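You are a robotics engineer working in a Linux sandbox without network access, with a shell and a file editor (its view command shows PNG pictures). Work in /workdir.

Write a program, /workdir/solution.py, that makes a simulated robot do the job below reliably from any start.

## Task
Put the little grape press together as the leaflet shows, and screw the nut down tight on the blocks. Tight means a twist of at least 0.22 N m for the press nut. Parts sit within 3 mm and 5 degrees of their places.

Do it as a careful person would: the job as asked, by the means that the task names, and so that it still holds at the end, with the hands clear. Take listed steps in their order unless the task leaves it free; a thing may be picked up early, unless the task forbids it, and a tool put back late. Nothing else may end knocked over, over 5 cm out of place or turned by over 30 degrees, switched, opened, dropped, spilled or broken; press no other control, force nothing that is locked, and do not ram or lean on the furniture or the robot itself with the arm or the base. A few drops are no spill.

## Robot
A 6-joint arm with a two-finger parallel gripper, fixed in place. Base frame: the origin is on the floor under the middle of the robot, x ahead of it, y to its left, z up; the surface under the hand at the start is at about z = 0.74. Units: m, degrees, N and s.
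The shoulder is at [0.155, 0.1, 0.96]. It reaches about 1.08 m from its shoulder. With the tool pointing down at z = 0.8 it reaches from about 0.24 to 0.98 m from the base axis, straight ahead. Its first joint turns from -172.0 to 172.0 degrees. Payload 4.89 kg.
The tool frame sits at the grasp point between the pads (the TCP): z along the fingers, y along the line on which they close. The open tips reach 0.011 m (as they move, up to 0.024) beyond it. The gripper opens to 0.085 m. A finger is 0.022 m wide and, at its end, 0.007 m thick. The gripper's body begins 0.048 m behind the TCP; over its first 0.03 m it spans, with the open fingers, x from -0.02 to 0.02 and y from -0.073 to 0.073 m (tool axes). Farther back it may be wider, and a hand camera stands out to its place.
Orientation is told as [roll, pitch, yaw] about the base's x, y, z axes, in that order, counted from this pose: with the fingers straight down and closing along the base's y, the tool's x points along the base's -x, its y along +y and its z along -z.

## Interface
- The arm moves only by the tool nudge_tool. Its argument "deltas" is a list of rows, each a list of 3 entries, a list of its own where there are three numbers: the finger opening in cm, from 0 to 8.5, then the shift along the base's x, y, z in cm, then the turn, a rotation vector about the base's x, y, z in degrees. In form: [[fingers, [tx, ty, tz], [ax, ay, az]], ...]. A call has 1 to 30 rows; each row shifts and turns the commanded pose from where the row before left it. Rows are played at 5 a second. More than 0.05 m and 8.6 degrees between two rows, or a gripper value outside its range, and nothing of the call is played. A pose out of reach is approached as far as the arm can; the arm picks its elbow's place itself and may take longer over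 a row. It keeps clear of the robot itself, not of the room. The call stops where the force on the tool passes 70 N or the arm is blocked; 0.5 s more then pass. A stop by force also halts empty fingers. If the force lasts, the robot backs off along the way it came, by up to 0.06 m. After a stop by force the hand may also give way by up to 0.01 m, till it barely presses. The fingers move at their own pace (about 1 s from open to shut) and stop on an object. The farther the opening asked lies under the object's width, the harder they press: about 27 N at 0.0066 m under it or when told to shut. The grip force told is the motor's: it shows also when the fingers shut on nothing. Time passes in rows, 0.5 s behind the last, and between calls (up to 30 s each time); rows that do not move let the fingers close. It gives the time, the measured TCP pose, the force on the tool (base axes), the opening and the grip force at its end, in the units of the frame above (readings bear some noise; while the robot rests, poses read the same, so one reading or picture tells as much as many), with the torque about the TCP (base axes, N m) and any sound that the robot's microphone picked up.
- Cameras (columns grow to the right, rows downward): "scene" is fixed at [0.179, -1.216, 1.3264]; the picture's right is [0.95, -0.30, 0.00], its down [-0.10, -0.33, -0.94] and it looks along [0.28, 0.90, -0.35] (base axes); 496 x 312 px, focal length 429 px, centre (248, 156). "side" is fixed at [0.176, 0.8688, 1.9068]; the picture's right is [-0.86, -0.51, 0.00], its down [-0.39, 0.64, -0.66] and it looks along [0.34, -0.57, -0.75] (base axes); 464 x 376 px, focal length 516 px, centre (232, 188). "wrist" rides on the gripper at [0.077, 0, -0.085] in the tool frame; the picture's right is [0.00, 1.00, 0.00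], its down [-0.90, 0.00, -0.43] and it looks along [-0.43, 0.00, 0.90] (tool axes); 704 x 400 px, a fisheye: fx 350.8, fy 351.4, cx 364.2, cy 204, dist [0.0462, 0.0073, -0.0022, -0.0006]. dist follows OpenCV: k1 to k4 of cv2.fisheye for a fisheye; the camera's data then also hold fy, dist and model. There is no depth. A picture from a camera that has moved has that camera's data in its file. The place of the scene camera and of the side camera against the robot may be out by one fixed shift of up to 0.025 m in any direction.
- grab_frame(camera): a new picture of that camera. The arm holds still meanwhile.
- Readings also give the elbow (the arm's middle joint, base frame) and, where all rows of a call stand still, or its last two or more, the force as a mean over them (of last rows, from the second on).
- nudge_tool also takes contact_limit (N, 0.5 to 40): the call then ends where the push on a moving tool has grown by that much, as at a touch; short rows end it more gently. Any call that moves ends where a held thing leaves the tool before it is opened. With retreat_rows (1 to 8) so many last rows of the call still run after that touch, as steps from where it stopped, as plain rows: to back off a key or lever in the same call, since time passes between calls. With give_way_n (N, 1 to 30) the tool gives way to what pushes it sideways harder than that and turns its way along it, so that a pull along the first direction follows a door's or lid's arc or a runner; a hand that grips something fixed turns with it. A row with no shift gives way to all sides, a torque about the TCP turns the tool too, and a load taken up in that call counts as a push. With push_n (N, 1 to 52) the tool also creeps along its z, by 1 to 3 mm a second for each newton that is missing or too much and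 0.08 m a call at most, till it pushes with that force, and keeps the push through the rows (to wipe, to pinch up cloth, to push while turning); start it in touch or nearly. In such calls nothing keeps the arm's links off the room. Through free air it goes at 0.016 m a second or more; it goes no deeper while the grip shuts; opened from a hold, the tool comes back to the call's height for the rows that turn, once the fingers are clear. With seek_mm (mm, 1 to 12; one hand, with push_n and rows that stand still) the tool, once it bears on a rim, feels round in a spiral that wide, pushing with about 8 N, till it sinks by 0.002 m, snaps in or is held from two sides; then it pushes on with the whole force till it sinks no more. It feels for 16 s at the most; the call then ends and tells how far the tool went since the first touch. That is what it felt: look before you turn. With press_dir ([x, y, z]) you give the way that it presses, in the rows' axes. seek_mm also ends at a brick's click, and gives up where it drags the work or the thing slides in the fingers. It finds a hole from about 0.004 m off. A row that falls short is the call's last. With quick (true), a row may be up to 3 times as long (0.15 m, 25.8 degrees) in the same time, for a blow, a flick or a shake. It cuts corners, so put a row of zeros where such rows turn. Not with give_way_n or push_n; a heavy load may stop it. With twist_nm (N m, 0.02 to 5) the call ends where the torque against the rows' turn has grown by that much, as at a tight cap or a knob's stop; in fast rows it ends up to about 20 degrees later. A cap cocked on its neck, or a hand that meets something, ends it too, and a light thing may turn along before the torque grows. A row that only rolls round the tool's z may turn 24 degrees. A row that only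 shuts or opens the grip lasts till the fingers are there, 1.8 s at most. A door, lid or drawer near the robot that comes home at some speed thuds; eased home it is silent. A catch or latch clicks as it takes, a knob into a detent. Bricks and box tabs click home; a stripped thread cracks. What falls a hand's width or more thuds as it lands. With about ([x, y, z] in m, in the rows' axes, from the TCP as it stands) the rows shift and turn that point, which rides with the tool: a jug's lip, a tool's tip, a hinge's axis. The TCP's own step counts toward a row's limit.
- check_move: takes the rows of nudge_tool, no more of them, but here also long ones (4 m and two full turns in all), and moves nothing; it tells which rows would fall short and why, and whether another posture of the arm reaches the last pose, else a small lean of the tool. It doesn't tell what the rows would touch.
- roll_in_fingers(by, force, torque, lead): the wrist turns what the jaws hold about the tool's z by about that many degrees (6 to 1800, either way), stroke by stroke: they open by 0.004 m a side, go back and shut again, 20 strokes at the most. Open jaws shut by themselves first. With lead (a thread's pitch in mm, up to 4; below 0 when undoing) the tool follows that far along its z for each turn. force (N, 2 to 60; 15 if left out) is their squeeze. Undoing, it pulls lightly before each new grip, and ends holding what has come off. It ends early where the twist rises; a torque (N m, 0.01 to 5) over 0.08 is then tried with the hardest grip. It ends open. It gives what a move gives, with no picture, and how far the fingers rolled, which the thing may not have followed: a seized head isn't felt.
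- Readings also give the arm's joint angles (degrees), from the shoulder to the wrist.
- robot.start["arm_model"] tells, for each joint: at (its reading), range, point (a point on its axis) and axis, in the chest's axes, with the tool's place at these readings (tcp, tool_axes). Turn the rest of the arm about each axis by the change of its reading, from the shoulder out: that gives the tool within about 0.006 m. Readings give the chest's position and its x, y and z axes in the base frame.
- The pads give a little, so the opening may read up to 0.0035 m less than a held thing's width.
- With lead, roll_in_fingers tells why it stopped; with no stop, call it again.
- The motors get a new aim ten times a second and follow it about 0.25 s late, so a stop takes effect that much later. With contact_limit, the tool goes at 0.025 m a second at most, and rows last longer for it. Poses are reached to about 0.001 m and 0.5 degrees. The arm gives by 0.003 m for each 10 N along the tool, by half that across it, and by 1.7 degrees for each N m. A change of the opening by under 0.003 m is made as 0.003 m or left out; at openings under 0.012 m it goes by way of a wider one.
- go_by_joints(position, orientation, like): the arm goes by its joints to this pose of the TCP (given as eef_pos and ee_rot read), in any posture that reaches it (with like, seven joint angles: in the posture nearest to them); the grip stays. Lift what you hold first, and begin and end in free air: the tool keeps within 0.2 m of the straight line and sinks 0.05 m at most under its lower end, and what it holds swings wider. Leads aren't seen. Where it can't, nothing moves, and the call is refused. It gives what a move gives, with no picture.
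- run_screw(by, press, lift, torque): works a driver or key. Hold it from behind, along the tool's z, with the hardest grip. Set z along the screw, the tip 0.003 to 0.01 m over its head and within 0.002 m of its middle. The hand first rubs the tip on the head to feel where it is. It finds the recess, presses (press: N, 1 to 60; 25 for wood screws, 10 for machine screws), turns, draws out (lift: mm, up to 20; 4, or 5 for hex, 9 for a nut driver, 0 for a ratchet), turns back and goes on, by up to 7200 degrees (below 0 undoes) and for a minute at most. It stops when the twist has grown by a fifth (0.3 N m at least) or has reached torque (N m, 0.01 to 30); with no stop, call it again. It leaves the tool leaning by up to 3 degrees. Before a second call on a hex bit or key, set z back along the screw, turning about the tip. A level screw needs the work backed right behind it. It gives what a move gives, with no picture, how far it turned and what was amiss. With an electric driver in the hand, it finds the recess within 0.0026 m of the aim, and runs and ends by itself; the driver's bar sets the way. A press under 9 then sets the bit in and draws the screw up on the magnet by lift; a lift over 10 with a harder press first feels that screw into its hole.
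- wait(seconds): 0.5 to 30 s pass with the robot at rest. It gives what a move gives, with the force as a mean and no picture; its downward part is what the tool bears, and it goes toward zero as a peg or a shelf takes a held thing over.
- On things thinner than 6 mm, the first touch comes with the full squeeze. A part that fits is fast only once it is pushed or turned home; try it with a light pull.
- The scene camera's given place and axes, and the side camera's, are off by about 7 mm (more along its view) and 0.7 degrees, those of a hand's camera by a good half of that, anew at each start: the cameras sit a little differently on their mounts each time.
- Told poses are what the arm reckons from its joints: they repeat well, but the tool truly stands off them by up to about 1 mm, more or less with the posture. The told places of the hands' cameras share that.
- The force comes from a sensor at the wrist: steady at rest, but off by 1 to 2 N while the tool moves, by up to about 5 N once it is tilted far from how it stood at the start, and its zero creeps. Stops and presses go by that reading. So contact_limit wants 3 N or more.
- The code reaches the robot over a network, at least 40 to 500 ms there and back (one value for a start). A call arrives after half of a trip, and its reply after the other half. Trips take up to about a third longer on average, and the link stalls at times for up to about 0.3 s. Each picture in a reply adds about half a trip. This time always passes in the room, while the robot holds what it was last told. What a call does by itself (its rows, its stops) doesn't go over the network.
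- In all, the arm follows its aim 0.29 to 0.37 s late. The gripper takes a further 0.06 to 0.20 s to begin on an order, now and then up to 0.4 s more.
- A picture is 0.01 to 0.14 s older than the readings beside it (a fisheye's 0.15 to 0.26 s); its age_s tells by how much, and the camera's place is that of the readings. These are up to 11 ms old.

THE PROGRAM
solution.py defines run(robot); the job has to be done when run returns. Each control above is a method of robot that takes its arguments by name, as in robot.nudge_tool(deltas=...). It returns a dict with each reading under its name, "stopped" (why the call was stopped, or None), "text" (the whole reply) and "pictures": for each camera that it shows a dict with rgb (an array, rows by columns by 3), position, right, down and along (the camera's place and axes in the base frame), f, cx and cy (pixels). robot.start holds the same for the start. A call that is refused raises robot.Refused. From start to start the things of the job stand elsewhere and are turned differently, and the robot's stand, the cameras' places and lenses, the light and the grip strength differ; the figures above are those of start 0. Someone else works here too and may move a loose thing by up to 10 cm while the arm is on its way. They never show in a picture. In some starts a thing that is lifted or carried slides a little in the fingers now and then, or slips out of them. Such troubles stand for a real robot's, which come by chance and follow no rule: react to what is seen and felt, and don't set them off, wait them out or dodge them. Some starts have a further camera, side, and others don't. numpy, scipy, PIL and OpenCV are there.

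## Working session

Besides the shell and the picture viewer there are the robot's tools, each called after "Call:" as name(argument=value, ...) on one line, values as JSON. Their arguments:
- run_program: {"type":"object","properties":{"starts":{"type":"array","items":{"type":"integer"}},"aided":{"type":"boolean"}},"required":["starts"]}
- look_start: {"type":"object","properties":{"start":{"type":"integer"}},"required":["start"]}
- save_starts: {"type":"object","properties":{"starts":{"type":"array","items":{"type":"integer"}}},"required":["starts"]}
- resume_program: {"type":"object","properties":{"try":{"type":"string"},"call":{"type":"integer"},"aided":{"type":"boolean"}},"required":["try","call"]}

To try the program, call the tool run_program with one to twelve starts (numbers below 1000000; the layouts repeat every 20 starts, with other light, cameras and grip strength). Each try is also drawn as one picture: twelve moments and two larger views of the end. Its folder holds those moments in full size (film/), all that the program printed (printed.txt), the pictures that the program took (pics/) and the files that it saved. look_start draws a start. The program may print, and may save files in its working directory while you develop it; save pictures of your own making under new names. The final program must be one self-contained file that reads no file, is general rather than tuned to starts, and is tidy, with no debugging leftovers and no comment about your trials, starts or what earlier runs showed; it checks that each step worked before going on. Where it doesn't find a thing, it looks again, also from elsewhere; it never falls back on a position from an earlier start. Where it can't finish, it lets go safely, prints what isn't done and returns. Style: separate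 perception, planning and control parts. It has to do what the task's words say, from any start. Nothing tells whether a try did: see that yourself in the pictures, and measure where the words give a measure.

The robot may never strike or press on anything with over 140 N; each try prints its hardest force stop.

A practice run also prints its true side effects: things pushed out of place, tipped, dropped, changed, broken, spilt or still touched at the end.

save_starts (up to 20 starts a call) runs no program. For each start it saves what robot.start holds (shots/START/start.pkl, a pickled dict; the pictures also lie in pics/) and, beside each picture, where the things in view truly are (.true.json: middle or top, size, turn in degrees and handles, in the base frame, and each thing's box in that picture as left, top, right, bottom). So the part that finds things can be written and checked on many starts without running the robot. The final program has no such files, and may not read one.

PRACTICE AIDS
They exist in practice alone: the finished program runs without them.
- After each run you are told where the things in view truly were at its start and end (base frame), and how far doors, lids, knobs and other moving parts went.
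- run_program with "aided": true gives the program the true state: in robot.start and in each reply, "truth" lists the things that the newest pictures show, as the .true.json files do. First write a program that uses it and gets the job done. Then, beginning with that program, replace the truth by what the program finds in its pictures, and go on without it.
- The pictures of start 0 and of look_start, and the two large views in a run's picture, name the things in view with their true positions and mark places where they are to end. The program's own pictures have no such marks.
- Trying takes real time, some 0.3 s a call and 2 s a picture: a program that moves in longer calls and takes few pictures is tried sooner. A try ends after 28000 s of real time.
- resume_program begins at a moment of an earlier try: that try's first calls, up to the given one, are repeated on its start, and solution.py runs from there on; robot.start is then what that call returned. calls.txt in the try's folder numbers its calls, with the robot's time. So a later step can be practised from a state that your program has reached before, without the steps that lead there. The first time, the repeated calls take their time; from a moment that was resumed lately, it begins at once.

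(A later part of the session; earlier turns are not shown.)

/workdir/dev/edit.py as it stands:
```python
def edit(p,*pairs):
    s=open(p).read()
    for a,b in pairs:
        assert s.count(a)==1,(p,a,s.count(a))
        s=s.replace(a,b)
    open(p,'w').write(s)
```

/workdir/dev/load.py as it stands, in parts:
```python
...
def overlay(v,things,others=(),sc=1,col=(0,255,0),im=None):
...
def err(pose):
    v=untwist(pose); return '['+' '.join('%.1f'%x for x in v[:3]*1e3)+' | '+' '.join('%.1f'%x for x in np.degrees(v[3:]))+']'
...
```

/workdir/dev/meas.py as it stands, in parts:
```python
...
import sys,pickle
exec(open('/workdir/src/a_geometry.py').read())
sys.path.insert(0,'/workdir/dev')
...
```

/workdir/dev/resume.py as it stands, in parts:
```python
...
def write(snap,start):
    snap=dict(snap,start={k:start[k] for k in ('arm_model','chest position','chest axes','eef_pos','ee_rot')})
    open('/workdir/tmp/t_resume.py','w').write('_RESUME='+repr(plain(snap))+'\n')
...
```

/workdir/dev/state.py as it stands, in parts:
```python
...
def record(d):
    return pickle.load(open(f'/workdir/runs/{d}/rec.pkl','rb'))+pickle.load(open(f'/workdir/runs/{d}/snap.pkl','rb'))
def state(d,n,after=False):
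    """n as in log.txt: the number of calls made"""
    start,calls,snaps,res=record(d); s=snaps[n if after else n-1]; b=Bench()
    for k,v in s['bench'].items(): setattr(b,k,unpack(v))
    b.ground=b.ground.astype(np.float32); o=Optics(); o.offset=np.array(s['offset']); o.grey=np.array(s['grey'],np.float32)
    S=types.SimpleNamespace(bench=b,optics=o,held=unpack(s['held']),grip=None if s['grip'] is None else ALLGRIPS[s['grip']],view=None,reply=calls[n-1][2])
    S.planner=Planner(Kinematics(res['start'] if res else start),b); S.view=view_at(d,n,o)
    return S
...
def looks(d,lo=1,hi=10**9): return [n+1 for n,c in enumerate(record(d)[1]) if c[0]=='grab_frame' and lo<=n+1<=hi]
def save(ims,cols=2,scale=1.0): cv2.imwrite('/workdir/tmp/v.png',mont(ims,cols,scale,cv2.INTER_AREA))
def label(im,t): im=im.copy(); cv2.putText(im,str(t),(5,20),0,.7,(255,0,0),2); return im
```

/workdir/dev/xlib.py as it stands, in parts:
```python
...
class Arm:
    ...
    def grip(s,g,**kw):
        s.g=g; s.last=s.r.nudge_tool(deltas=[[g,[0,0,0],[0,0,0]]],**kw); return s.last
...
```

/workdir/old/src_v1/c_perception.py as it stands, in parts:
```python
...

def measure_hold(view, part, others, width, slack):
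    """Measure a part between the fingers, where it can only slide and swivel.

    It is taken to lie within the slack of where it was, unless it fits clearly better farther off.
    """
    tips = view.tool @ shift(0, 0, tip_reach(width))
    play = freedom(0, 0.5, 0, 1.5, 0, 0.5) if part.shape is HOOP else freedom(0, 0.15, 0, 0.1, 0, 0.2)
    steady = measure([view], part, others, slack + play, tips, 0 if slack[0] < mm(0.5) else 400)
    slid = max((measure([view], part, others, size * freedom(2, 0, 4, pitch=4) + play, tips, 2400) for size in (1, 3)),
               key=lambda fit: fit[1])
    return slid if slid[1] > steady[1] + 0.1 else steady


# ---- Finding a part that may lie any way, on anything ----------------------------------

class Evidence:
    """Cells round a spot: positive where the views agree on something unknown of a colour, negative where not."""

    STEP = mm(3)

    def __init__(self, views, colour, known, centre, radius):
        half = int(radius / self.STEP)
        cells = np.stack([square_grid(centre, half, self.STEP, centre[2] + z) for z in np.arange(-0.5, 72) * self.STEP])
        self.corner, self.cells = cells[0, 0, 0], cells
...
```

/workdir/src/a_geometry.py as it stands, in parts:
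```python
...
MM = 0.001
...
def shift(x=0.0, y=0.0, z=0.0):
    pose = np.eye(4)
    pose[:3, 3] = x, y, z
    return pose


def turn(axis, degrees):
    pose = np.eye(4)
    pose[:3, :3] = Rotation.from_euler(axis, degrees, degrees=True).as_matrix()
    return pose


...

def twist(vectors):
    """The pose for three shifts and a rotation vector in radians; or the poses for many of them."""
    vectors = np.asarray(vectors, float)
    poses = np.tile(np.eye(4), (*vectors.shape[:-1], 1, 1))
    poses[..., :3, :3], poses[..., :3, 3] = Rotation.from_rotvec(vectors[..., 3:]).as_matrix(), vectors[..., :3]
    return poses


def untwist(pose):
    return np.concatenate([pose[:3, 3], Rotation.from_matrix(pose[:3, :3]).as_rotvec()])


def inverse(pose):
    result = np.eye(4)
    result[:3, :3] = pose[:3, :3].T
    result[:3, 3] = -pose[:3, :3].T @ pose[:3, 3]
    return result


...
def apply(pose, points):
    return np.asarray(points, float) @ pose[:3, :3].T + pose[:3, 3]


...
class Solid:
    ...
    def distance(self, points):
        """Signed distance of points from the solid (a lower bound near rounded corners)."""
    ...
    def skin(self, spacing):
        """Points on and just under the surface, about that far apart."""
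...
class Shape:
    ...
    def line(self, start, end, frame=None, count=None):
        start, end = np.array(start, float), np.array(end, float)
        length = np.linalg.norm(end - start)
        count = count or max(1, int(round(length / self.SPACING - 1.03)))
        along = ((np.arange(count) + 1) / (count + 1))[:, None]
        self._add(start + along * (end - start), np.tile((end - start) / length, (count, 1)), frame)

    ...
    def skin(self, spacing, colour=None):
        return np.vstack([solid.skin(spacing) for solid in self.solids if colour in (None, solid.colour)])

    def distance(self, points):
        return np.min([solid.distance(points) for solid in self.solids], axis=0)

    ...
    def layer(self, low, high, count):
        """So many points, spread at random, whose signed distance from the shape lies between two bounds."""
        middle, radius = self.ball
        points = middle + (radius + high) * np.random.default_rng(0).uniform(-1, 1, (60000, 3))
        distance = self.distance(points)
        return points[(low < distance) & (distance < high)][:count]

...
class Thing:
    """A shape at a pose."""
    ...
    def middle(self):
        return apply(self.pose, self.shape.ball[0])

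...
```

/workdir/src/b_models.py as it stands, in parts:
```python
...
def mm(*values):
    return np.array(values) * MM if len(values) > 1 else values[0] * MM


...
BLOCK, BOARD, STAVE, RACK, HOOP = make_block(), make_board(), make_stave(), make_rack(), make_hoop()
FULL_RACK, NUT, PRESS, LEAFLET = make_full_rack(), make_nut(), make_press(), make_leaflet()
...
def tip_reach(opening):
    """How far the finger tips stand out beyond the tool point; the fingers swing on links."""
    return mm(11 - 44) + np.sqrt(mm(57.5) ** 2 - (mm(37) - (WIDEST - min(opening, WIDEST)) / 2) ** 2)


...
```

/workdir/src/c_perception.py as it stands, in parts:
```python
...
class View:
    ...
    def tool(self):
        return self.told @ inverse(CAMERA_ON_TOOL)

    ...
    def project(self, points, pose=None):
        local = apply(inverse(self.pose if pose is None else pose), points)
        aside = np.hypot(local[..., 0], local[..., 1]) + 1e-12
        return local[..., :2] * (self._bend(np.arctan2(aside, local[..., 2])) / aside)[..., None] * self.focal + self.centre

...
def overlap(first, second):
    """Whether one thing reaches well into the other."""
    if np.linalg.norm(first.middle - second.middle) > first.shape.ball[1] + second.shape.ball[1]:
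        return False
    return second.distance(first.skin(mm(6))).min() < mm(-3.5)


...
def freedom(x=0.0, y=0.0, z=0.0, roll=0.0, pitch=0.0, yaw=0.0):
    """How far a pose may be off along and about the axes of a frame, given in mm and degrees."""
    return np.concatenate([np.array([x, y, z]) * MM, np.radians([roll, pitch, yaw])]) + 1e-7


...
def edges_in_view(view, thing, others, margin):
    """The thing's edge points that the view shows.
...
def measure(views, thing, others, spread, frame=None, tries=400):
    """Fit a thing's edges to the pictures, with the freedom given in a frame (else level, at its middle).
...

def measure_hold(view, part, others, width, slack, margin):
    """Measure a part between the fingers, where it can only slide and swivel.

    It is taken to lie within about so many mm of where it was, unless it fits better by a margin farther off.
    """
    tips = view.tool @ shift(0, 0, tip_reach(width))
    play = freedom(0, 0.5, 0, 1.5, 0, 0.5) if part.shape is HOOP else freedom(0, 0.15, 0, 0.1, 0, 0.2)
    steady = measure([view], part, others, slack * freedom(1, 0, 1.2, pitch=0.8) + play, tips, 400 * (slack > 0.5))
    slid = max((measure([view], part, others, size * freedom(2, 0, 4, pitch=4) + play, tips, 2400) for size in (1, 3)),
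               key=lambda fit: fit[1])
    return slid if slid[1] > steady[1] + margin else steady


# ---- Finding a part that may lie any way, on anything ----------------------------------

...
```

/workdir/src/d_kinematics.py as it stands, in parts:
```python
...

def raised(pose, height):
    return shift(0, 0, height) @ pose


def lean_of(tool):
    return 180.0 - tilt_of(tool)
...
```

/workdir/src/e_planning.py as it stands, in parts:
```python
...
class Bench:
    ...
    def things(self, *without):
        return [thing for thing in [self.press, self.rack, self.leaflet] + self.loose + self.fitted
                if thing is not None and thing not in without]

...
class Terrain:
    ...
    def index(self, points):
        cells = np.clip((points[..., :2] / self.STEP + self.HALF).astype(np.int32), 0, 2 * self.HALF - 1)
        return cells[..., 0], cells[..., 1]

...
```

```bash
cd /workdir && grep -v confidence runs/018_start3/log.txt | cut -c1-190 | sed -n '1,400p' | awk '$1>150' | head -150
```

```text
152   confirm stave 0.822 [-0.3 -0.9 0.1 | 0.0 0.0 -0.6]
154   confirm stave 0.689 [-0.1 0.7 -0.1 | 0.0 0.0 -0.1]
155   shut 0.0099 32.8 [0.9 0.6 0.4 | 0.2 -0.1 -0.2]
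158   hold 0.716 [2.1 -0.0 -0.4 | -0.0 -0.2 0.0]
158     base 0.97 [0.1 -0.3 -0.8 | 0.0 0.0 -0.0] off [-1.0 22.2 46.4 | -0.0 -0.1 0.2]
160   hold 0.795 [2.1 -0.0 -0.4 | -0.0 -0.3 0.0]
160     base 0.928 [-0.1 -0.0 0.1 | 0.0 0.0 -0.0] off [0.3 -0.4 24.5 | -0.0 -0.1 0.2]
161   touch [-0.2 -0.0 1.1 | -0.1 -0.2 -0.1] [-0.3, 0.4, 1.4]
164   left 0.516 [-0.3 1.0 -0.1 | 0.0 0.0 0.8]
164 plan stave press 0 [-17.0 0.0 84.0 | 0.0 0.0 0.0] [41.8 49.8 45.0 | 0.0 0.0 -40.0]
166   confirm stave 0.718 [-1.1 -0.8 -0.2 | 0.0 0.0 0.0]
168   confirm stave 0.567 [-0.3 0.2 -0.2 | 0.0 0.0 0.2]
169   shut 0.0099 32.9 [0.7 0.5 0.7 | 0.0 0.1 0.0]
172   hold 0.643 [0.7 0.0 -12.2 | -0.0 3.0 0.0]
172     base 0.95 [0.1 0.1 -0.4 | 0.0 0.0 0.1] off [-4.3 22.0 57.2 | 0.1 3.1 -0.2]
174   hold 0.571 [0.7 0.0 -12.2 | -0.0 2.9 0.0]
174     base 0.937 [0.1 -0.2 -0.1 | 0.0 0.0 0.1] off [-0.1 6.4 31.6 | 0.1 0.2 -0.3]
175   touch [-0.1 7.1 31.9 | 0.1 0.1 -0.2] [-0.2, -0.3, 0.7]
176   seek [2.7 5.5 30.9 | 0.7 -0.3 -1.3] None
178   hold 0.468 [18.6 0.0 -11.7 | -0.0 -7.0 0.0]
178     base 0.942 [-0.2 -0.0 0.3 | 0.0 0.0 -0.1] off [-1.6 2.8 33.4 | 0.5 -10.7 1.3]
179   touch [-2.4 2.0 33.3 | 0.5 -9.7 1.4] [-0.2, 0.5, 1.0]
180   seek [-0.3 1.8 30.4 | 0.5 -10.0 0.3] None
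182   hold 0.559 [20.4 0.1 -16.2 | -0.0 -11.9 0.0]
182     base 0.953 [0.2 -0.3 -0.0 | 0.0 0.0 0.0] off [5.4 2.1 38.2 | 0.4 -9.8 1.0]
183   touch [5.1 2.1 38.7 | 0.4 -8.6 0.6] [-0.4, 0.3, 3.1]
184   seek [6.0 1.6 37.5 | 0.4 -7.6 0.2] None
185 TROUBLE the stave does not go into its place [0.768, 0.073, 0.871]
188   hold 0.559 [20.4 0.2 -15.8 | -0.0 -13.9 0.0]
188     base 0.977 [-0.5 0.0 -0.0 | 0.0 0.0 -0.0] off [3.2 0.2 42.8 | -0.0 -2.1 -0.1]
190   hold 0.619 [21.1 0.2 -17.3 | -0.0 -14.0 0.0]
190     base 0.954 [0.2 -0.0 0.1 | 0.0 0.0 0.0] off [0.3 0.2 24.3 | -0.1 -0.1 -0.1]
191   touch [-0.4 0.6 22.9 | -0.1 -0.1 0.0] [0.2, 0.7, 1.2]
192   seek [-1.5 0.9 18.5 | -0.2 -0.1 0.9] None
194   hold 0.681 [20.2 0.2 -20.8 | 0.0 -23.0 0.0]
194     base 0.965 [0.8 1.5 0.1 | 0.0 0.0 0.3] off [12.8 0.2 26.2 | 0.5 -8.6 0.9]
195   touch [11.5 -0.4 25.9 | 0.3 -7.8 0.5] [0.2, 0.8, 0.9]
196   seek [10.8 1.2 24.3 | -0.3 -7.1 -0.2] None
198   hold 0.469 [21.7 0.2 -18.5 | 0.0 -28.8 0.1]
198     base 0.954 [-0.3 -0.2 0.1 | 0.0 0.0 0.2] off [10.6 1.1 24.0 | 0.1 -6.9 0.4]
199   touch [2.8 1.0 23.0 | 0.2 -1.1 0.2] [1.8, 1.6, 1.6]
200   seek [-1.4 2.4 22.5 | 0.2 0.2 1.2] None
203 TROUBLE the stave does not go into its place [0.547, 0.231, 0.82]
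215     refind rack 0.772 [0.2 1.5 -0.4 | 0.0 0.0 0.6]
215     locate stave 0.757 [549.4 287.2 747.3 | 0.5 -0.3 88.1]
215     check stave 0.694 [-0.3 -0.6 -0.3 | 0.0 0.0 -0.0]
215     check stave 0.602 [-0.2 0.1 0.2 | 0.0 0.0 0.9]
215     check stave 0.734 [-0.1 -0.2 -0.2 | 0.0 0.0 -0.8]
215     check stave 0.672 [0.5 -0.2 -0.1 | 0.0 0.0 1.2]
215     check hoop 0.871 [-0.0 1.3 0.1 | 0.0 0.0 0.0]
215 plan stave press 0 [-14.0 0.0 84.0 | 0.0 0.0 0.0] [41.8 49.8 45.0 | 0.0 0.0 -40.0]
218   confirm stave 0.793 [-0.2 -0.5 0.3 | 0.0 0.0 2.2]
220   confirm stave 0.743 [0.1 -0.1 0.3 | 0.0 0.0 -0.9]
221   shut 0.0099 32.3 [-0.2 0.2 -0.1 | 0.0 0.0 0.9]
224   hold 0.786 [0.1 0.0 -0.1 | 0.0 -0.3 -0.0]
224     base 0.985 [0.0 0.5 -0.1 | 0.0 0.0 -0.1] off [0.2 21.1 44.7 | -0.2 -0.2 -0.1]
226   hold 0.81 [0.1 0.1 -0.1 | -0.0 -0.4 -0.0]
226     base 0.969 [-0.2 -0.1 -0.2 | 0.0 0.0 0.1] off [0.1 0.5 24.8 | -0.2 -0.2 -0.2]
227   touch [-0.1 0.1 1.0 | 0.0 0.1 -0.1] [0.1, 0.3, 0.8]
230   left 0.653 [-1.1 0.4 -0.2 | 0.0 0.0 -0.2]
230 plan stave press 0 [-1.0 0.0 80.0 | 0.0 0.0 0.0] [-64.0 11.3 45.0 | 0.0 0.0 80.0]
232   confirm stave 0.83 [-0.4 -1.0 0.6 | 0.0 0.0 -1.5]
234   confirm stave 0.651 [-1.1 0.3 0.1 | 0.0 0.0 1.2]
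235   shut 0.0099 32.8 [1.3 0.8 -0.1 | -0.2 -0.0 -0.8]
238   hold 0.633 [0.4 0.0 0.2 | -0.0 0.0 0.0]
238     base 0.971 [0.2 0.1 0.2 | 0.0 0.0 0.1] off [0.6 22.2 44.3 | 0.2 0.1 -0.1]
240   hold 0.591 [0.3 -0.0 0.1 | -0.0 0.0 -0.0]
240     base 0.947 [0.2 0.2 0.2 | 0.0 0.0 0.0] off [0.5 -0.1 24.9 | 0.2 0.1 -0.1]
241   touch [-0.3 0.3 0.8 | 0.2 0.0 0.0] [0.0, 0.5, 0.7]
244   left 0.824 [-0.4 0.8 0.0 | 0.0 0.0 -0.1]
244 plan stave press 0 [1.0 0.0 80.0 | 0.0 0.0 0.0] [64.0 11.3 45.0 | 0.0 0.0 -80.0]
247   confirm stave 0.767 [-0.3 -1.0 0.6 | 0.0 0.0 -0.5]
249   confirm stave 0.789 [0.8 0.9 -0.3 | 0.0 0.0 0.5]
250   shut 0.0099 32.6 [-1.3 1.1 0.2 | -0.1 -0.2 -0.3]
253   hold 0.783 [-1.6 -0.0 0.0 | -0.0 -0.2 0.0]
253     base 0.916 [-0.6 -0.2 -0.2 | 0.0 0.0 -0.1] off [0.3 22.2 44.7 | -0.3 -0.1 -0.0]
255   hold 0.818 [-1.5 0.0 0.0 | -0.0 -0.2 0.0]
255     base 0.89 [0.2 -0.1 -0.1 | 0.0 0.0 0.1] off [0.2 -0.6 24.6 | -0.2 -0.0 -0.2]
256   touch [0.6 -0.2 0.7 | -0.2 -0.1 -0.1] [0.0, 0.5, 0.9]
259   left 0.721 [0.1 -0.2 0.4 | 0.0 0.0 -1.3]
259 plan stave press 0 [-6.0 0.0 80.0 | 0.0 0.0 180.0] [-22.2 -61.1 45.0 | 0.0 0.0 160.0]
262   confirm stave 0.864 [0.8 -0.4 0.0 | 0.0 0.0 -1.9]
264   confirm stave 0.735 [0.1 0.6 0.3 | 0.0 0.0 0.4]
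265   shut 0.0099 32.6 [0.2 -1.0 -0.1 | 0.0 -0.1 -0.2]
268   hold 0.794 [0.2 -0.0 0.1 | 0.0 0.1 -0.0]
268     base 0.949 [0.4 0.3 0.6 | 0.0 0.0 -0.1] off [0.3 22.4 43.8 | -0.2 -0.3 -0.2]
270   hold 0.679 [0.2 -0.1 0.2 | 0.0 0.1 -0.0]
270     base 0.922 [-0.2 -0.1 0.2 | 0.0 0.0 0.0] off [-0.9 0.1 24.2 | 0.1 0.0 -0.2]
271   touch [-0.1 0.4 -0.4 | 0.2 0.0 -0.0] [0.3, 0.4, 0.8]
274   left 0.619 [0.7 0.5 0.1 | 0.0 0.0 0.0]
274 TROUBLE no stave can be taken to its place [0.549, 0.284, 0.797]
286     refind rack 0.89 [-0.1 0.3 0.0 | 0.0 0.0 0.0]
286     check hoop 0.831 [-0.3 -0.2 -0.1 | 0.0 0.0 0.0]
286 TROUBLE no stave can be taken to its place [0.548, 0.284, 0.797]
298     refind rack 0.886 [-0.0 -0.1 0.2 | 0.0 0.0 0.0]
298     check hoop 0.829 [0.1 0.1 0.0 | 0.0 0.0 0.0]
298 TROUBLE no stave can be taken to its place [0.549, 0.284, 0.798]
310     refind rack 0.888 [0.1 -0.0 -0.2 | 0.0 0.0 -0.0]
310     check hoop 0.845 [0.1 -0.0 -0.1 | 0.0 0.0 0.0]
310 TROUBLE no stave can be taken to its place [0.549, 0.284, 0.797]
322     refind rack 0.887 [-0.0 0.0 0.1 | 0.0 0.0 -0.0]
322     check hoop 0.817 [-0.2 -0.1 0.1 | 0.0 0.0 0.0]
322 TROUBLE no stave can be taken to its place [0.549, 0.284, 0.797]
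334     refind rack 0.864 [0.1 -0.1 -0.1 | 0.0 0.0 0.0]
334     check hoop 0.841 [0.1 0.1 -0.1 | 0.0 0.0 0.0]
334 TROUBLE no stave can be taken to its place [0.549, 0.284, 0.797]
346     refind rack 0.881 [-0.0 0.1 -0.0 | 0.0 0.0 -0.0]
346     check hoop 0.842 [-0.1 -0.0 0.0 | 0.0 0.0 0.0]
346 TROUBLE no stave can be taken to its place [0.548, 0.284, 0.797]
358     refind rack 0.892 [0.0 -0.0 -0.1 | 0.0 0.0 -0.0]
358     check hoop 0.839 [0.1 0.0 -0.2 | 0.0 0.0 0.0]
358 TROUBLE no stave can be taken to its place [0.549, 0.284, 0.797]
370     refind rack 0.879 [-0.1 0.0 0.1 | 0.0 0.0 0.0]
370     check hoop 0.836 [-0.1 -0.0 0.2 | 0.0 0.0 0.0]
370 TROUBLE no stave can be taken to its place [0.548, 0.284, 0.797]
382     refind rack 0.884 [-0.0 -0.1 -0.0 | 0.0 0.0 -0.0]
382     check hoop 0.834 [0.1 -0.0 -0.2 | 0.0 0.0 0.0]
382 TROUBLE no stave can be taken to its place [0.549, 0.284, 0.797]
394     refind rack 0.878 [-0.1 -0.0 0.3 | 0.0 0.0 -0.0]
394     check hoop 0.826 [-0.0 -0.0 0.4 | 0.0 0.0 0.0]
394 TROUBLE no stave can be taken to its place [0.549, 0.284, 0.798]
406     refind rack 0.878 [-0.1 -0.0 -0.3 | 0.0 0.0 0.0]
406     check hoop 0.828 [0.0 -0.1 -0.3 | 0.0 0.0 0.0]
406 TROUBLE no stave can be taken to its place [0.549, 0.284, 0.797]
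418     refind rack 0.881 [0.1 0.1 0.1 | 0.0 0.0 0.0]
418     check hoop 0.847 [-0.1 0.2 0.1 | 0.0 0.0 0.0]
418 TROUBLE no stave can be taken to its place [0.548, 0.284, 0.797]
430     refind rack 0.872 [0.1 -0.0 0.0 | 0.0 0.0 -0.0]
430     check hoop 0.843 [0.0 -0.1 0.1 | 0.0 0.0 0.0]
430 TROUBLE no stave can be taken to its place [0.549, 0.284, 0.797]
431 cpu 81.9
```

View /workdir/runs/018_start3/film.png

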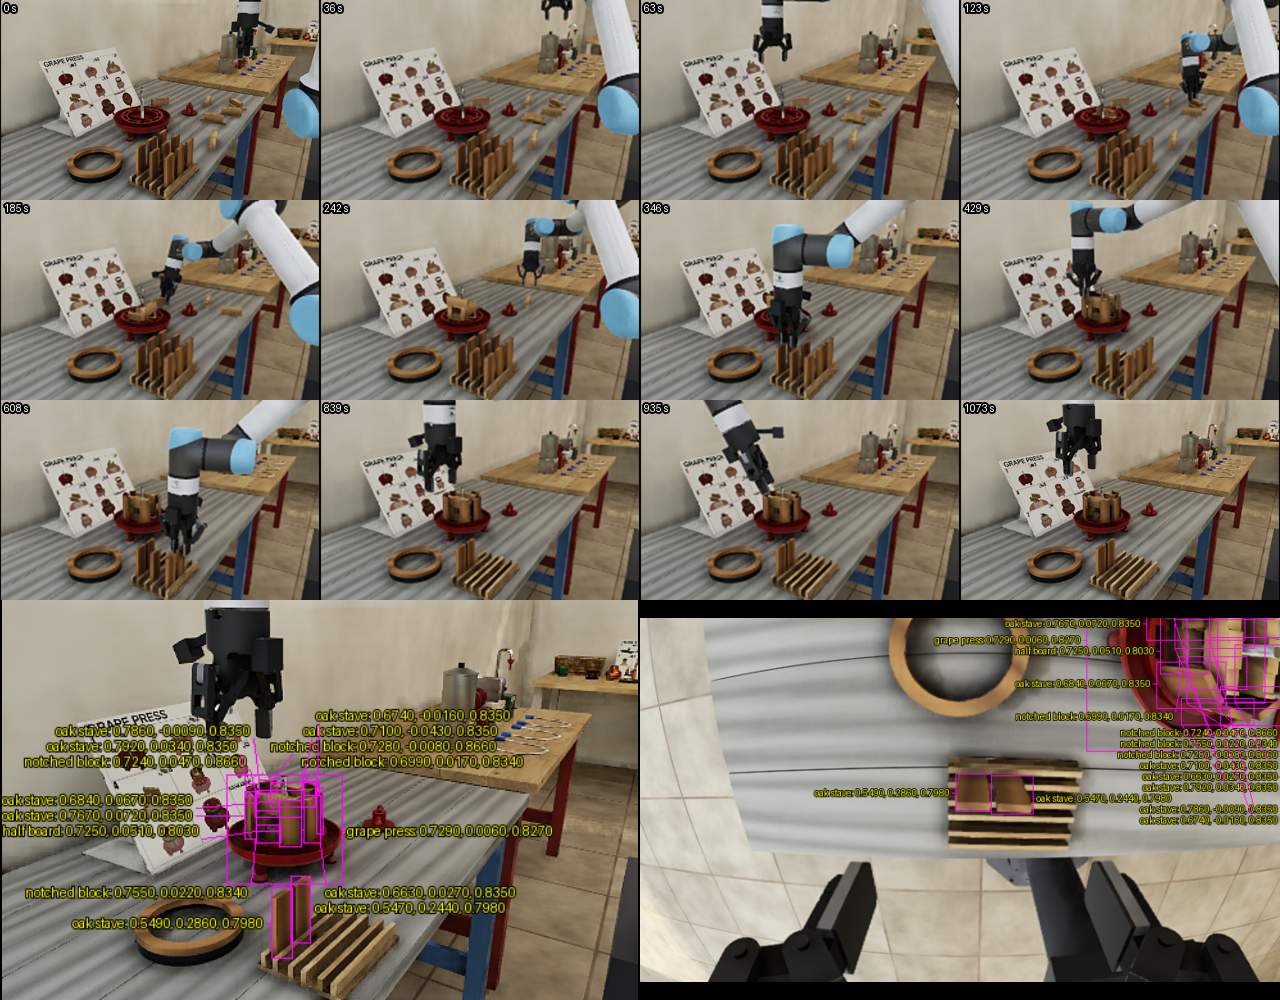

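```bash
cd /workdir && cat > tmp/q.py <<'EOF'
exec(open('/workdir/dev/state.py').read())
d='018_start3'; ims=[]
for n in (168,172,174,178):
    S=state(d,n,after=True); v=S.view
    th=[Thing(S.held.shape,v.tool@S.held.pose)] if S.held else []
    im=overlay(v,th,v.hand,sc=2)
    ims.append(label(im[200:800,400:1100],n))
save(ims,2)
for n in range(169,178): print(n,record(d)[1][n-1][0],{k:v for k,v in record(d)[1][n-1][1].items() if k!='deltas'},record(d)[1][n-1][2].get('stopped'),record(d)[1][n-1][2].get('wrist_force'),record(d)[1][n-1][2].get('gripper_width'))
EOF
rm -f tmp/v.png; python3 tmp/q.py
```

```text
169 nudge_tool {} None [-0.1, 0.3, 0.6] 0.0099
170 nudge_tool {'contact_limit': 15} None [0.2, 0.2, -0.5] 0.0099
171 nudge_tool {} None [0.0, -0.1, -0.3] 0.0099
172 grab_frame {'camera': 'wrist'} None None None
173 nudge_tool {'contact_limit': 8} stopped in row 13: the force on the tool changed by as much as was asked; the commanded pose now lies on the row's line, as far along as the tool got [-0.1, 0.0, 0.3] 0.0099
174 grab_frame {'camera': 'wrist'} None None None
175 nudge_tool {'contact_limit': 5} stopped in row 3: the force on the tool changed by as much as was asked; the commanded pose now lies on the row's line, as far along as the tool got [-0.2, -0.3, 0.7] 0.0099
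176 nudge_tool {'push_n': 10, 'seek_mm': 3, 'press_dir': [0, 0, -1]} None [2.1, 2.1, 7.8] 0.0099
177 nudge_tool {'contact_limit': 15} None [4.2, 2.7, 15.8] 0.0102
```

View /workdir/tmp/v.png

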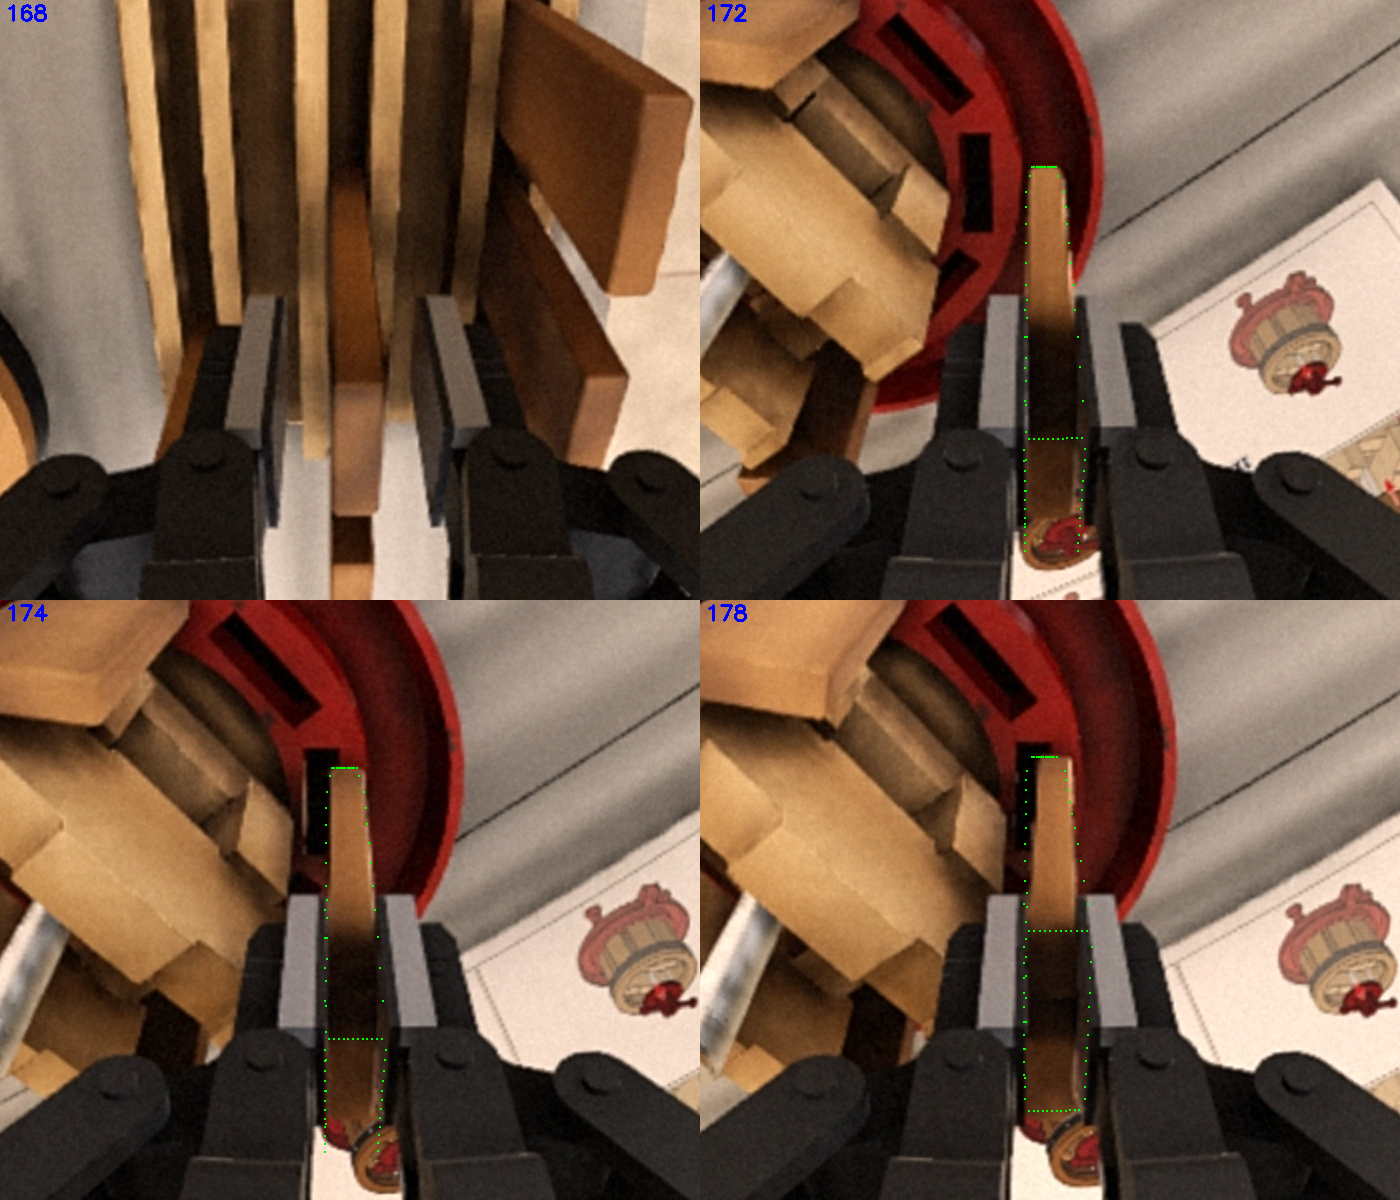

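```bash
cd /workdir && cat > tmp/q.py <<'EOF'
exec(open('/workdir/dev/state.py').read())
d='018_start3'
for n in (168,172,174,178,182,188,194,198):
    S=state(d,n,after=True); tr=record(d)[1][n-1][2].get('truth')
    c=Thing(STAVE,S.view.tool@S.held.pose).middle if S.held else S.view.tool[:3,3]
    t=min((t for t in tr if 'stave' in t['name']),key=lambda t:np.linalg.norm(np.array(t['centre'])-c))
    print(n,len(tr),t,np.round(c,4), np.round(apply(inverse(S.view.tool),t['centre'])*1e3,1))
S=state(d,216)
for p in S.bench.loose: print(p.shape.name,err(p.pose))
EOF
python3 tmp/q.py; cat dev/slips.py | head -30
```

```text
168 16 {'name': 'oak stave', 'centre': [0.505, 0.232, 0.798], 'size': [0.036, 0.01, 0.1], 'yaw': -93.0, 'tilt': 0, 'foot_top_z': [0.748, 0.848]} [0.5054 0.2153 0.8561] [-16.6   1.3  58.1]
172 16 {'name': 'oak stave', 'centre': [0.781, 0.089, 0.881], 'size': [0.036, 0.01, 0.1], 'yaw': 143.0, 'tilt': 1, 'foot_top_z': [0.831, 0.931]} [0.7792 0.0908 0.8913] [-17.1  -0.3  57.4]
174 16 {'name': 'oak stave', 'centre': [0.773, 0.076, 0.856], 'size': [0.036, 0.01, 0.1], 'yaw': 143.0, 'tilt': 3, 'foot_top_z': [0.805, 0.907]} [0.7713 0.077  0.8656] [-16.1   0.2  56.8]
178 16 {'name': 'oak stave', 'centre': [0.771, 0.074, 0.855], 'size': [0.036, 0.01, 0.1], 'yaw': 145.0, 'tilt': 2, 'foot_top_z': [0.805, 0.906]} [0.7599 0.0802 0.8669] [-14.4   1.3  57.1]
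182 16 {'name': 'oak stave', 'centre': [0.777, 0.066, 0.855], 'size': [0.036, 0.01, 0.1], 'yaw': 145.0, 'tilt': 0, 'foot_top_z': [0.805, 0.905]} [0.7659 0.0749 0.8718] [-18.   -0.8  54.4]
188 16 {'name': 'oak stave', 'centre': [0.55, 0.242, 0.822], 'size': [0.036, 0.01, 0.1], 'yaw': -93.0, 'tilt': 7, 'foot_top_z': [0.77, 0.874]} [0.5495 0.2315 0.8403] [-18.3   0.2  53.4]
194 16 {'name': 'oak stave', 'centre': [0.549, 0.246, 0.799], 'size': [0.036, 0.01, 0.1], 'yaw': -92.0, 'tilt': 1, 'foot_top_z': [0.749, 0.849]} [0.5488 0.2367 0.8233] [-23.8   0.1  49.6]
198 16 {'name': 'oak stave', 'centre': [0.548, 0.245, 0.798], 'size': [0.036, 0.01, 0.1], 'yaw': -92.0, 'tilt': 0, 'foot_top_z': [0.748, 0.848]} [0.5477 0.2359 0.8214] [-26.7   0.2  45.9]
stave [548.8 283.9 747.4 | 0.0 0.0 88.1]
nut [653.5 -240.7 739.6 | 0.0 0.0 110.0]
stave [549.4 287.2 747.3 | 0.5 -0.3 88.1]
stave [455.9 182.7 747.1 | -0.0 -0.0 -92.0]
stave [457.0 234.8 747.5 | 0.0 0.0 88.9]
stave [504.0 285.3 747.2 | 0.0 0.0 87.3]
stave [459.0 287.4 747.2 | 0.0 0.0 89.3]
hoop [704.8 302.3 739.6 | 0.0 0.0 30.0]
import sys,pickle,numpy as np
for d in sys.argv[1:]:
    st,calls=pickle.load(open(f'/workdir/runs/{d}/rec.pkl','rb')); print('==',d)
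    prev=st; shut=None; n=0
    for i,(name,kw,r) in enumerate(calls):
        if name=='nudge_tool' and 'eef_pos' in r:
            op=kw['deltas'][0][0]
            if op==0 and shut is None: shut=(i+1,r['time_s'],np.array(r['eef_pos']),r['gripper_width'],r['grasp_force']); n+=1
            if op>0: shut=None
            snd=[l for l in r['text'].splitlines() if 'sound' in l or 'thud' in l]
            if shut and (r['stopped'] and 'left the tool' in r['stopped'] or (r['gripper_width']<shut[3]-0.002 and prev['gripper_width']>shut[3]-.002 and i+1>shut[0])) or snd:
                print(i+1,'pick#',n,'shut at',shut and shut[0],shut and round(shut[3],4),shut and shut[4],'dt %.1f'%(r['time_s']-shut[1]) if shut else '', 'moved',np.round((np.array(r['eef_pos'])-shut[2])*1e3) if shut else '','w',r['gripper_width'],(r['stopped'] or '')[:45],'rows',len(kw['deltas']),snd)
            prev=r
```

```bash
cd /workdir && cat > tmp/e1.py <<'EOF'
import sys; sys.path.insert(0,'/workdir/dev')
from edit import edit
s=open('/workdir/src/c_perception.py').read()
a=s.index('def measure_hold('); b=s.index('# ---- Finding a part that may lie any way')
s=s[:a]+'''def measure_hold(view, part, others, width, slack):
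    """Measure a part between the fingers, where it can only slide and swivel.

    It is taken to lie within about so many mm of where it was. Shadows fall between the fingers, so a pose
    farther off has to fit clearly better and to differ beyond their tips; and parts seldom slide upwards.
    """
    tips = view.tool @ shift(0, 0, tip_reach(width))
    play = freedom(0, 0.5, 0, 1.5, 0, 0.5) if part.shape is HOOP else freedom(0, 0.15, 0, 0.1, 0, 0.2)
    steady = measure([view], part, others, slack * freedom(1, 0, 1.2, pitch=0.8) + play, tips, 400 * (slack > 0.5))
    local, pixels, normals, _ = edges_in_view(view, steady[0], others, 0)
    beyond = apply(inverse(tips) @ steady[0].pose, local)[:, 2] > mm(3)
    best, merit = steady, steady[1] + 0.1
    for size in (1, 2, 4):
        guess = Thing(part.shape, raised(part.pose, -size * mm(2.5)))
        slid, support = measure([view], guess, others, size * freedom(1, 0, 2.5, pitch=3) + play, tips, 2400)
        change = np.abs(((view.project(apply(slid.pose, local)) - pixels) * normals).sum(1))
        worth = support - 0.02 * max(slid.middle[2] - part.middle[2], 0) / MM
        if worth > merit and np.sum(change[beyond] > 1.5) > 5:
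            best, merit = (slid, support), worth
    return best


'''+s[b:]
open('/workdir/src/c_perception.py','w').write(s)
edit('/workdir/src/c_perception.py',
('''    return second.distance(first.skin(mm(6))).min() < mm(-3.5)''',
'''    core = apply(first.pose, first.shape.layer(mm(-20), mm(-3), 160))
    return min(second.distance(first.skin(mm(6))).min(), second.distance(core).min() - mm(3)) < mm(-3.5)'''))
edit('/workdir/src/d_kinematics.py',('''def raised(pose, height):
    return shift(0, 0, height) @ pose


''',''))
edit('/workdir/src/a_geometry.py',('''def twist(vectors):''','''def raised(pose, height):
    return shift(0, 0, height) @ pose


def twist(vectors):'''))
EOF
python3 tmp/e1.py
cat > dev/o_hold.py <<'EOF'
"""in-hand fits on recorded pictures, from the prior of the pick and from priors as after a slide"""
exec(open('/workdir/dev/state.py').read())
NAMES={BOARD:'half board',BLOCK:'notched block',STAVE:'oak stave',HOOP:'hoop',NUT:'nut'}
def cases(d,hi=10**9):
    prior=None; k=0
    for n in looks(d,1,hi):
        S=state(d,n)
        if not S.held: prior=None; k=0; continue
        prior=prior or S.held; k+=1
        if k<=2: yield n,S,Thing(prior.shape,S.view.tool@prior.pose)
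if __name__=='__main__':
  rng=np.random.default_rng(0)
  for d in sys.argv[2:]:
    for n,S,part in cases(d):
        if sys.argv[1] not in part.shape.name: continue
        v=S.view; tips=v.tool@shift(0,0,tip_reach(S.grip.width)); O=S.bench.things()
        ref,sup=measure_hold(v,part,O,S.grip.width,1.0)
        out=[]
        for dz,dp in ((3,0),(6,2),(9,-3),(4,-8),(2,8)):
            wrong=Thing(part.shape,raised(tips@shift(0,0,-.008)@turn('y',dp)@shift(0,0,.008)@inverse(tips)@ref.pose,dz*MM))
            f,s=measure_hold(v,wrong,O,S.grip.width,1.0); e=untwist(inverse(ref.pose)@f.pose)
            out.append('%5.1f %5.1f %5.1f (%.2f)'%(e[0]*1e3,e[2]*1e3,np.degrees(e[4]),s))
        print(d[:3],n,part.shape.name,'%.2f'%sup,err(inverse(part.pose)@ref.pose),' | '.join(out),flush=True)
EOF
time python3 dev/o_hold.py stave 018_start3
```

```text
018 129 stave 0.60 [-0.4 0.0 0.2 | -0.0 0.1 -0.0]   0.3   0.8   0.4 (0.59) |   3.1   6.9  -2.6 (0.58) |   0.2   0.7   0.4 (0.61) |  -0.2  -0.4  -0.2 (0.60) |   0.2   0.4   0.2 (0.62)
018 131 stave 0.68 [-0.4 0.0 0.2 | -0.0 0.0 -0.0]   0.2   0.5   0.1 (0.74) |   3.0   6.7  -2.4 (0.60) |  -0.0  -0.1  -0.0 (0.75) |  -0.2  -0.3  -0.1 (0.77) |  -0.0  -0.1  -0.0 (0.75)
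018 144 stave 0.82 [-0.4 0.0 0.1 | -0.0 0.5 0.0]   0.1   0.7   0.2 (0.82) |   0.9   4.3   0.5 (0.58) |   0.1   0.3   0.1 (0.82) |  -0.3  -1.5  -0.7 (0.79) |   0.0   0.2   0.1 (0.82)
018 146 stave 0.81 [-0.3 0.1 0.1 | 0.0 0.5 0.0]   0.1   0.7   0.2 (0.75) |  -0.3  -1.8  -0.8 (0.84) |  -0.3  -1.8  -0.8 (0.84) |  -0.3  -1.6  -0.8 (0.85) |  -0.3  -1.8  -0.8 (0.84)
018 158 stave 0.72 [-1.0 0.0 0.7 | 0.0 -0.1 -0.0]  -0.2   0.6  -0.1 (0.73) |  -0.2   0.4  -0.0 (0.73) |  -0.1   0.4  -0.1 (0.73) |  -0.0   0.2  -0.1 (0.73) |  -0.2   0.3  -0.0 (0.73)
018 160 stave 0.81 [-0.9 -0.0 0.5 | 0.0 -0.1 0.0]  -0.2   0.8  -0.2 (0.82) |  -0.2   0.5  -0.1 (0.82) |  -0.1   0.5  -0.1 (0.84) |  -0.1   0.2  -0.1 (0.85) |  -0.1   0.4  -0.1 (0.84)
018 172 stave 0.46 [0.6 0.0 1.1 | -0.0 -0.1 0.0]  -0.7   1.8  -0.0 (0.50) |  -2.5   5.7   1.8 (0.53) |  -4.2   9.2   3.5 (0.66) |  -4.4   9.8   3.6 (0.59) |   0.1  -0.3   0.5 (0.56)
018 174 stave 0.46 [0.7 0.0 1.2 | -0.0 -0.2 0.0]  -0.5   1.2  -0.2 (0.48) |  -2.1   4.6   1.3 (0.37) |  -3.8   8.1   3.9 (0.58) |   8.9   4.9  -6.4 (0.53) |  -0.2   0.7  -0.2 (0.48)
018 224 stave 0.79 [0.2 0.0 0.1 | -0.0 -0.3 0.0]  -0.6   1.5  -0.3 (0.77) |  -1.8   4.2   0.8 (0.64) |  -0.2   0.6  -0.2 (0.82) |  -0.0   0.2  -0.1 (0.82) |  -0.1   0.3  -0.1 (0.84)
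018 226 stave 0.79 [0.3 0.1 0.1 | 0.0 -0.4 0.0]  -0.4   1.0  -0.2 (0.76) |  -0.0   0.2  -0.1 (0.86) |  -0.0   0.2  -0.1 (0.86) |  -0.0   0.1  -0.1 (0.88) |  -0.0   0.1  -0.1 (0.86)
018 238 stave 0.63 [0.9 0.0 -0.3 | 0.0 0.0 -0.0]  -0.1   1.7  -0.5 (0.61) |  -1.8   5.0   1.1 (0.53) |   0.7  -0.5  -0.2 (0.70) |   0.7  -0.6  -0.1 (0.70) |   0.7  -0.5  -0.1 (0.72)
018 240 stave 0.58 [0.3 -0.0 0.2 | -0.0 0.2 0.0]  -0.5   1.6  -0.3 (0.49) |  -3.0   6.2   2.1 (0.33) |   4.7   9.2  -3.3 (0.51) |  12.3   5.6  -8.1 (0.67) |   1.9  -1.0  -0.6 (0.66)
018 253 stave 0.78 [0.3 0.0 0.2 | 0.0 -0.0 -0.0]  -0.5   1.7  -0.3 (0.71) |  -2.2   6.3   1.5 (0.57) |  -0.0   0.0  -0.0 (0.80) |   0.0  -0.1   0.0 (0.80) |   0.0  -0.1   0.0 (0.82)
018 255 stave 0.82 [0.2 0.0 0.2 | 0.0 0.0 -0.0]  -1.6   1.1   0.4 (0.76) |  -4.7   2.5   1.5 (0.70) |   5.0  10.0  -2.8 (0.45) |   0.2  -0.2  -0.0 (0.82) |  -3.0   1.0   1.2 (0.89)
018 268 stave 0.79 [0.2 0.0 -0.2 | 0.0 -0.2 0.0]   0.5   1.7   0.3 (0.75) |   1.0   3.5   0.3 (0.70) |   0.0   0.2   0.0 (0.79) |  -0.1  -0.2  -0.1 (0.79) |   0.0   0.1  -0.0 (0.81)
018 270 stave 0.66 [0.2 0.0 -0.3 | 0.0 -0.2 0.0]   0.6   2.3   0.4 (0.65) |   2.9   4.1  -0.6 (0.54) |   0.0   0.2   0.0 (0.71) | -11.1   4.2   6.9 (0.65) |   0.1   0.0  -0.1 (0.68)
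real	0m26.031s
user	0m26.616s
sys	0m1.182s
```

```bash
cd /workdir && cat > tmp/q.py <<'EOF'
exec(open('/workdir/dev/o_hold.py').read().split("if __name__")[0])
ims=[]
for n,S,part in cases('018_start3'):
    if part.shape is not STAVE: continue
    v=S.view; g=(255*(v.rgb[:,:,::-1]/255.)**0.5).astype(np.uint8); g=cv2.resize(g,None,fx=2.6,fy=2.6,interpolation=cv2.INTER_CUBIC)
    for z,x in ((.1,.018),(.1,-.018),(0,.017),(0,-.017)):
        p=(v.project(apply(part.pose,[(x,0,z)]))[0]+.5)*2.6-.5
        cv2.line(g,(int(p[0])+45,int(p[1])),(int(p[0])+65,int(p[1])),(0,255,0),1)
    ims.append(label(g[330:1040,900:1060],n))
save(ims,8)
EOF
rm -f tmp/v.png; python3 tmp/q.py
```

```text
(no output)
```

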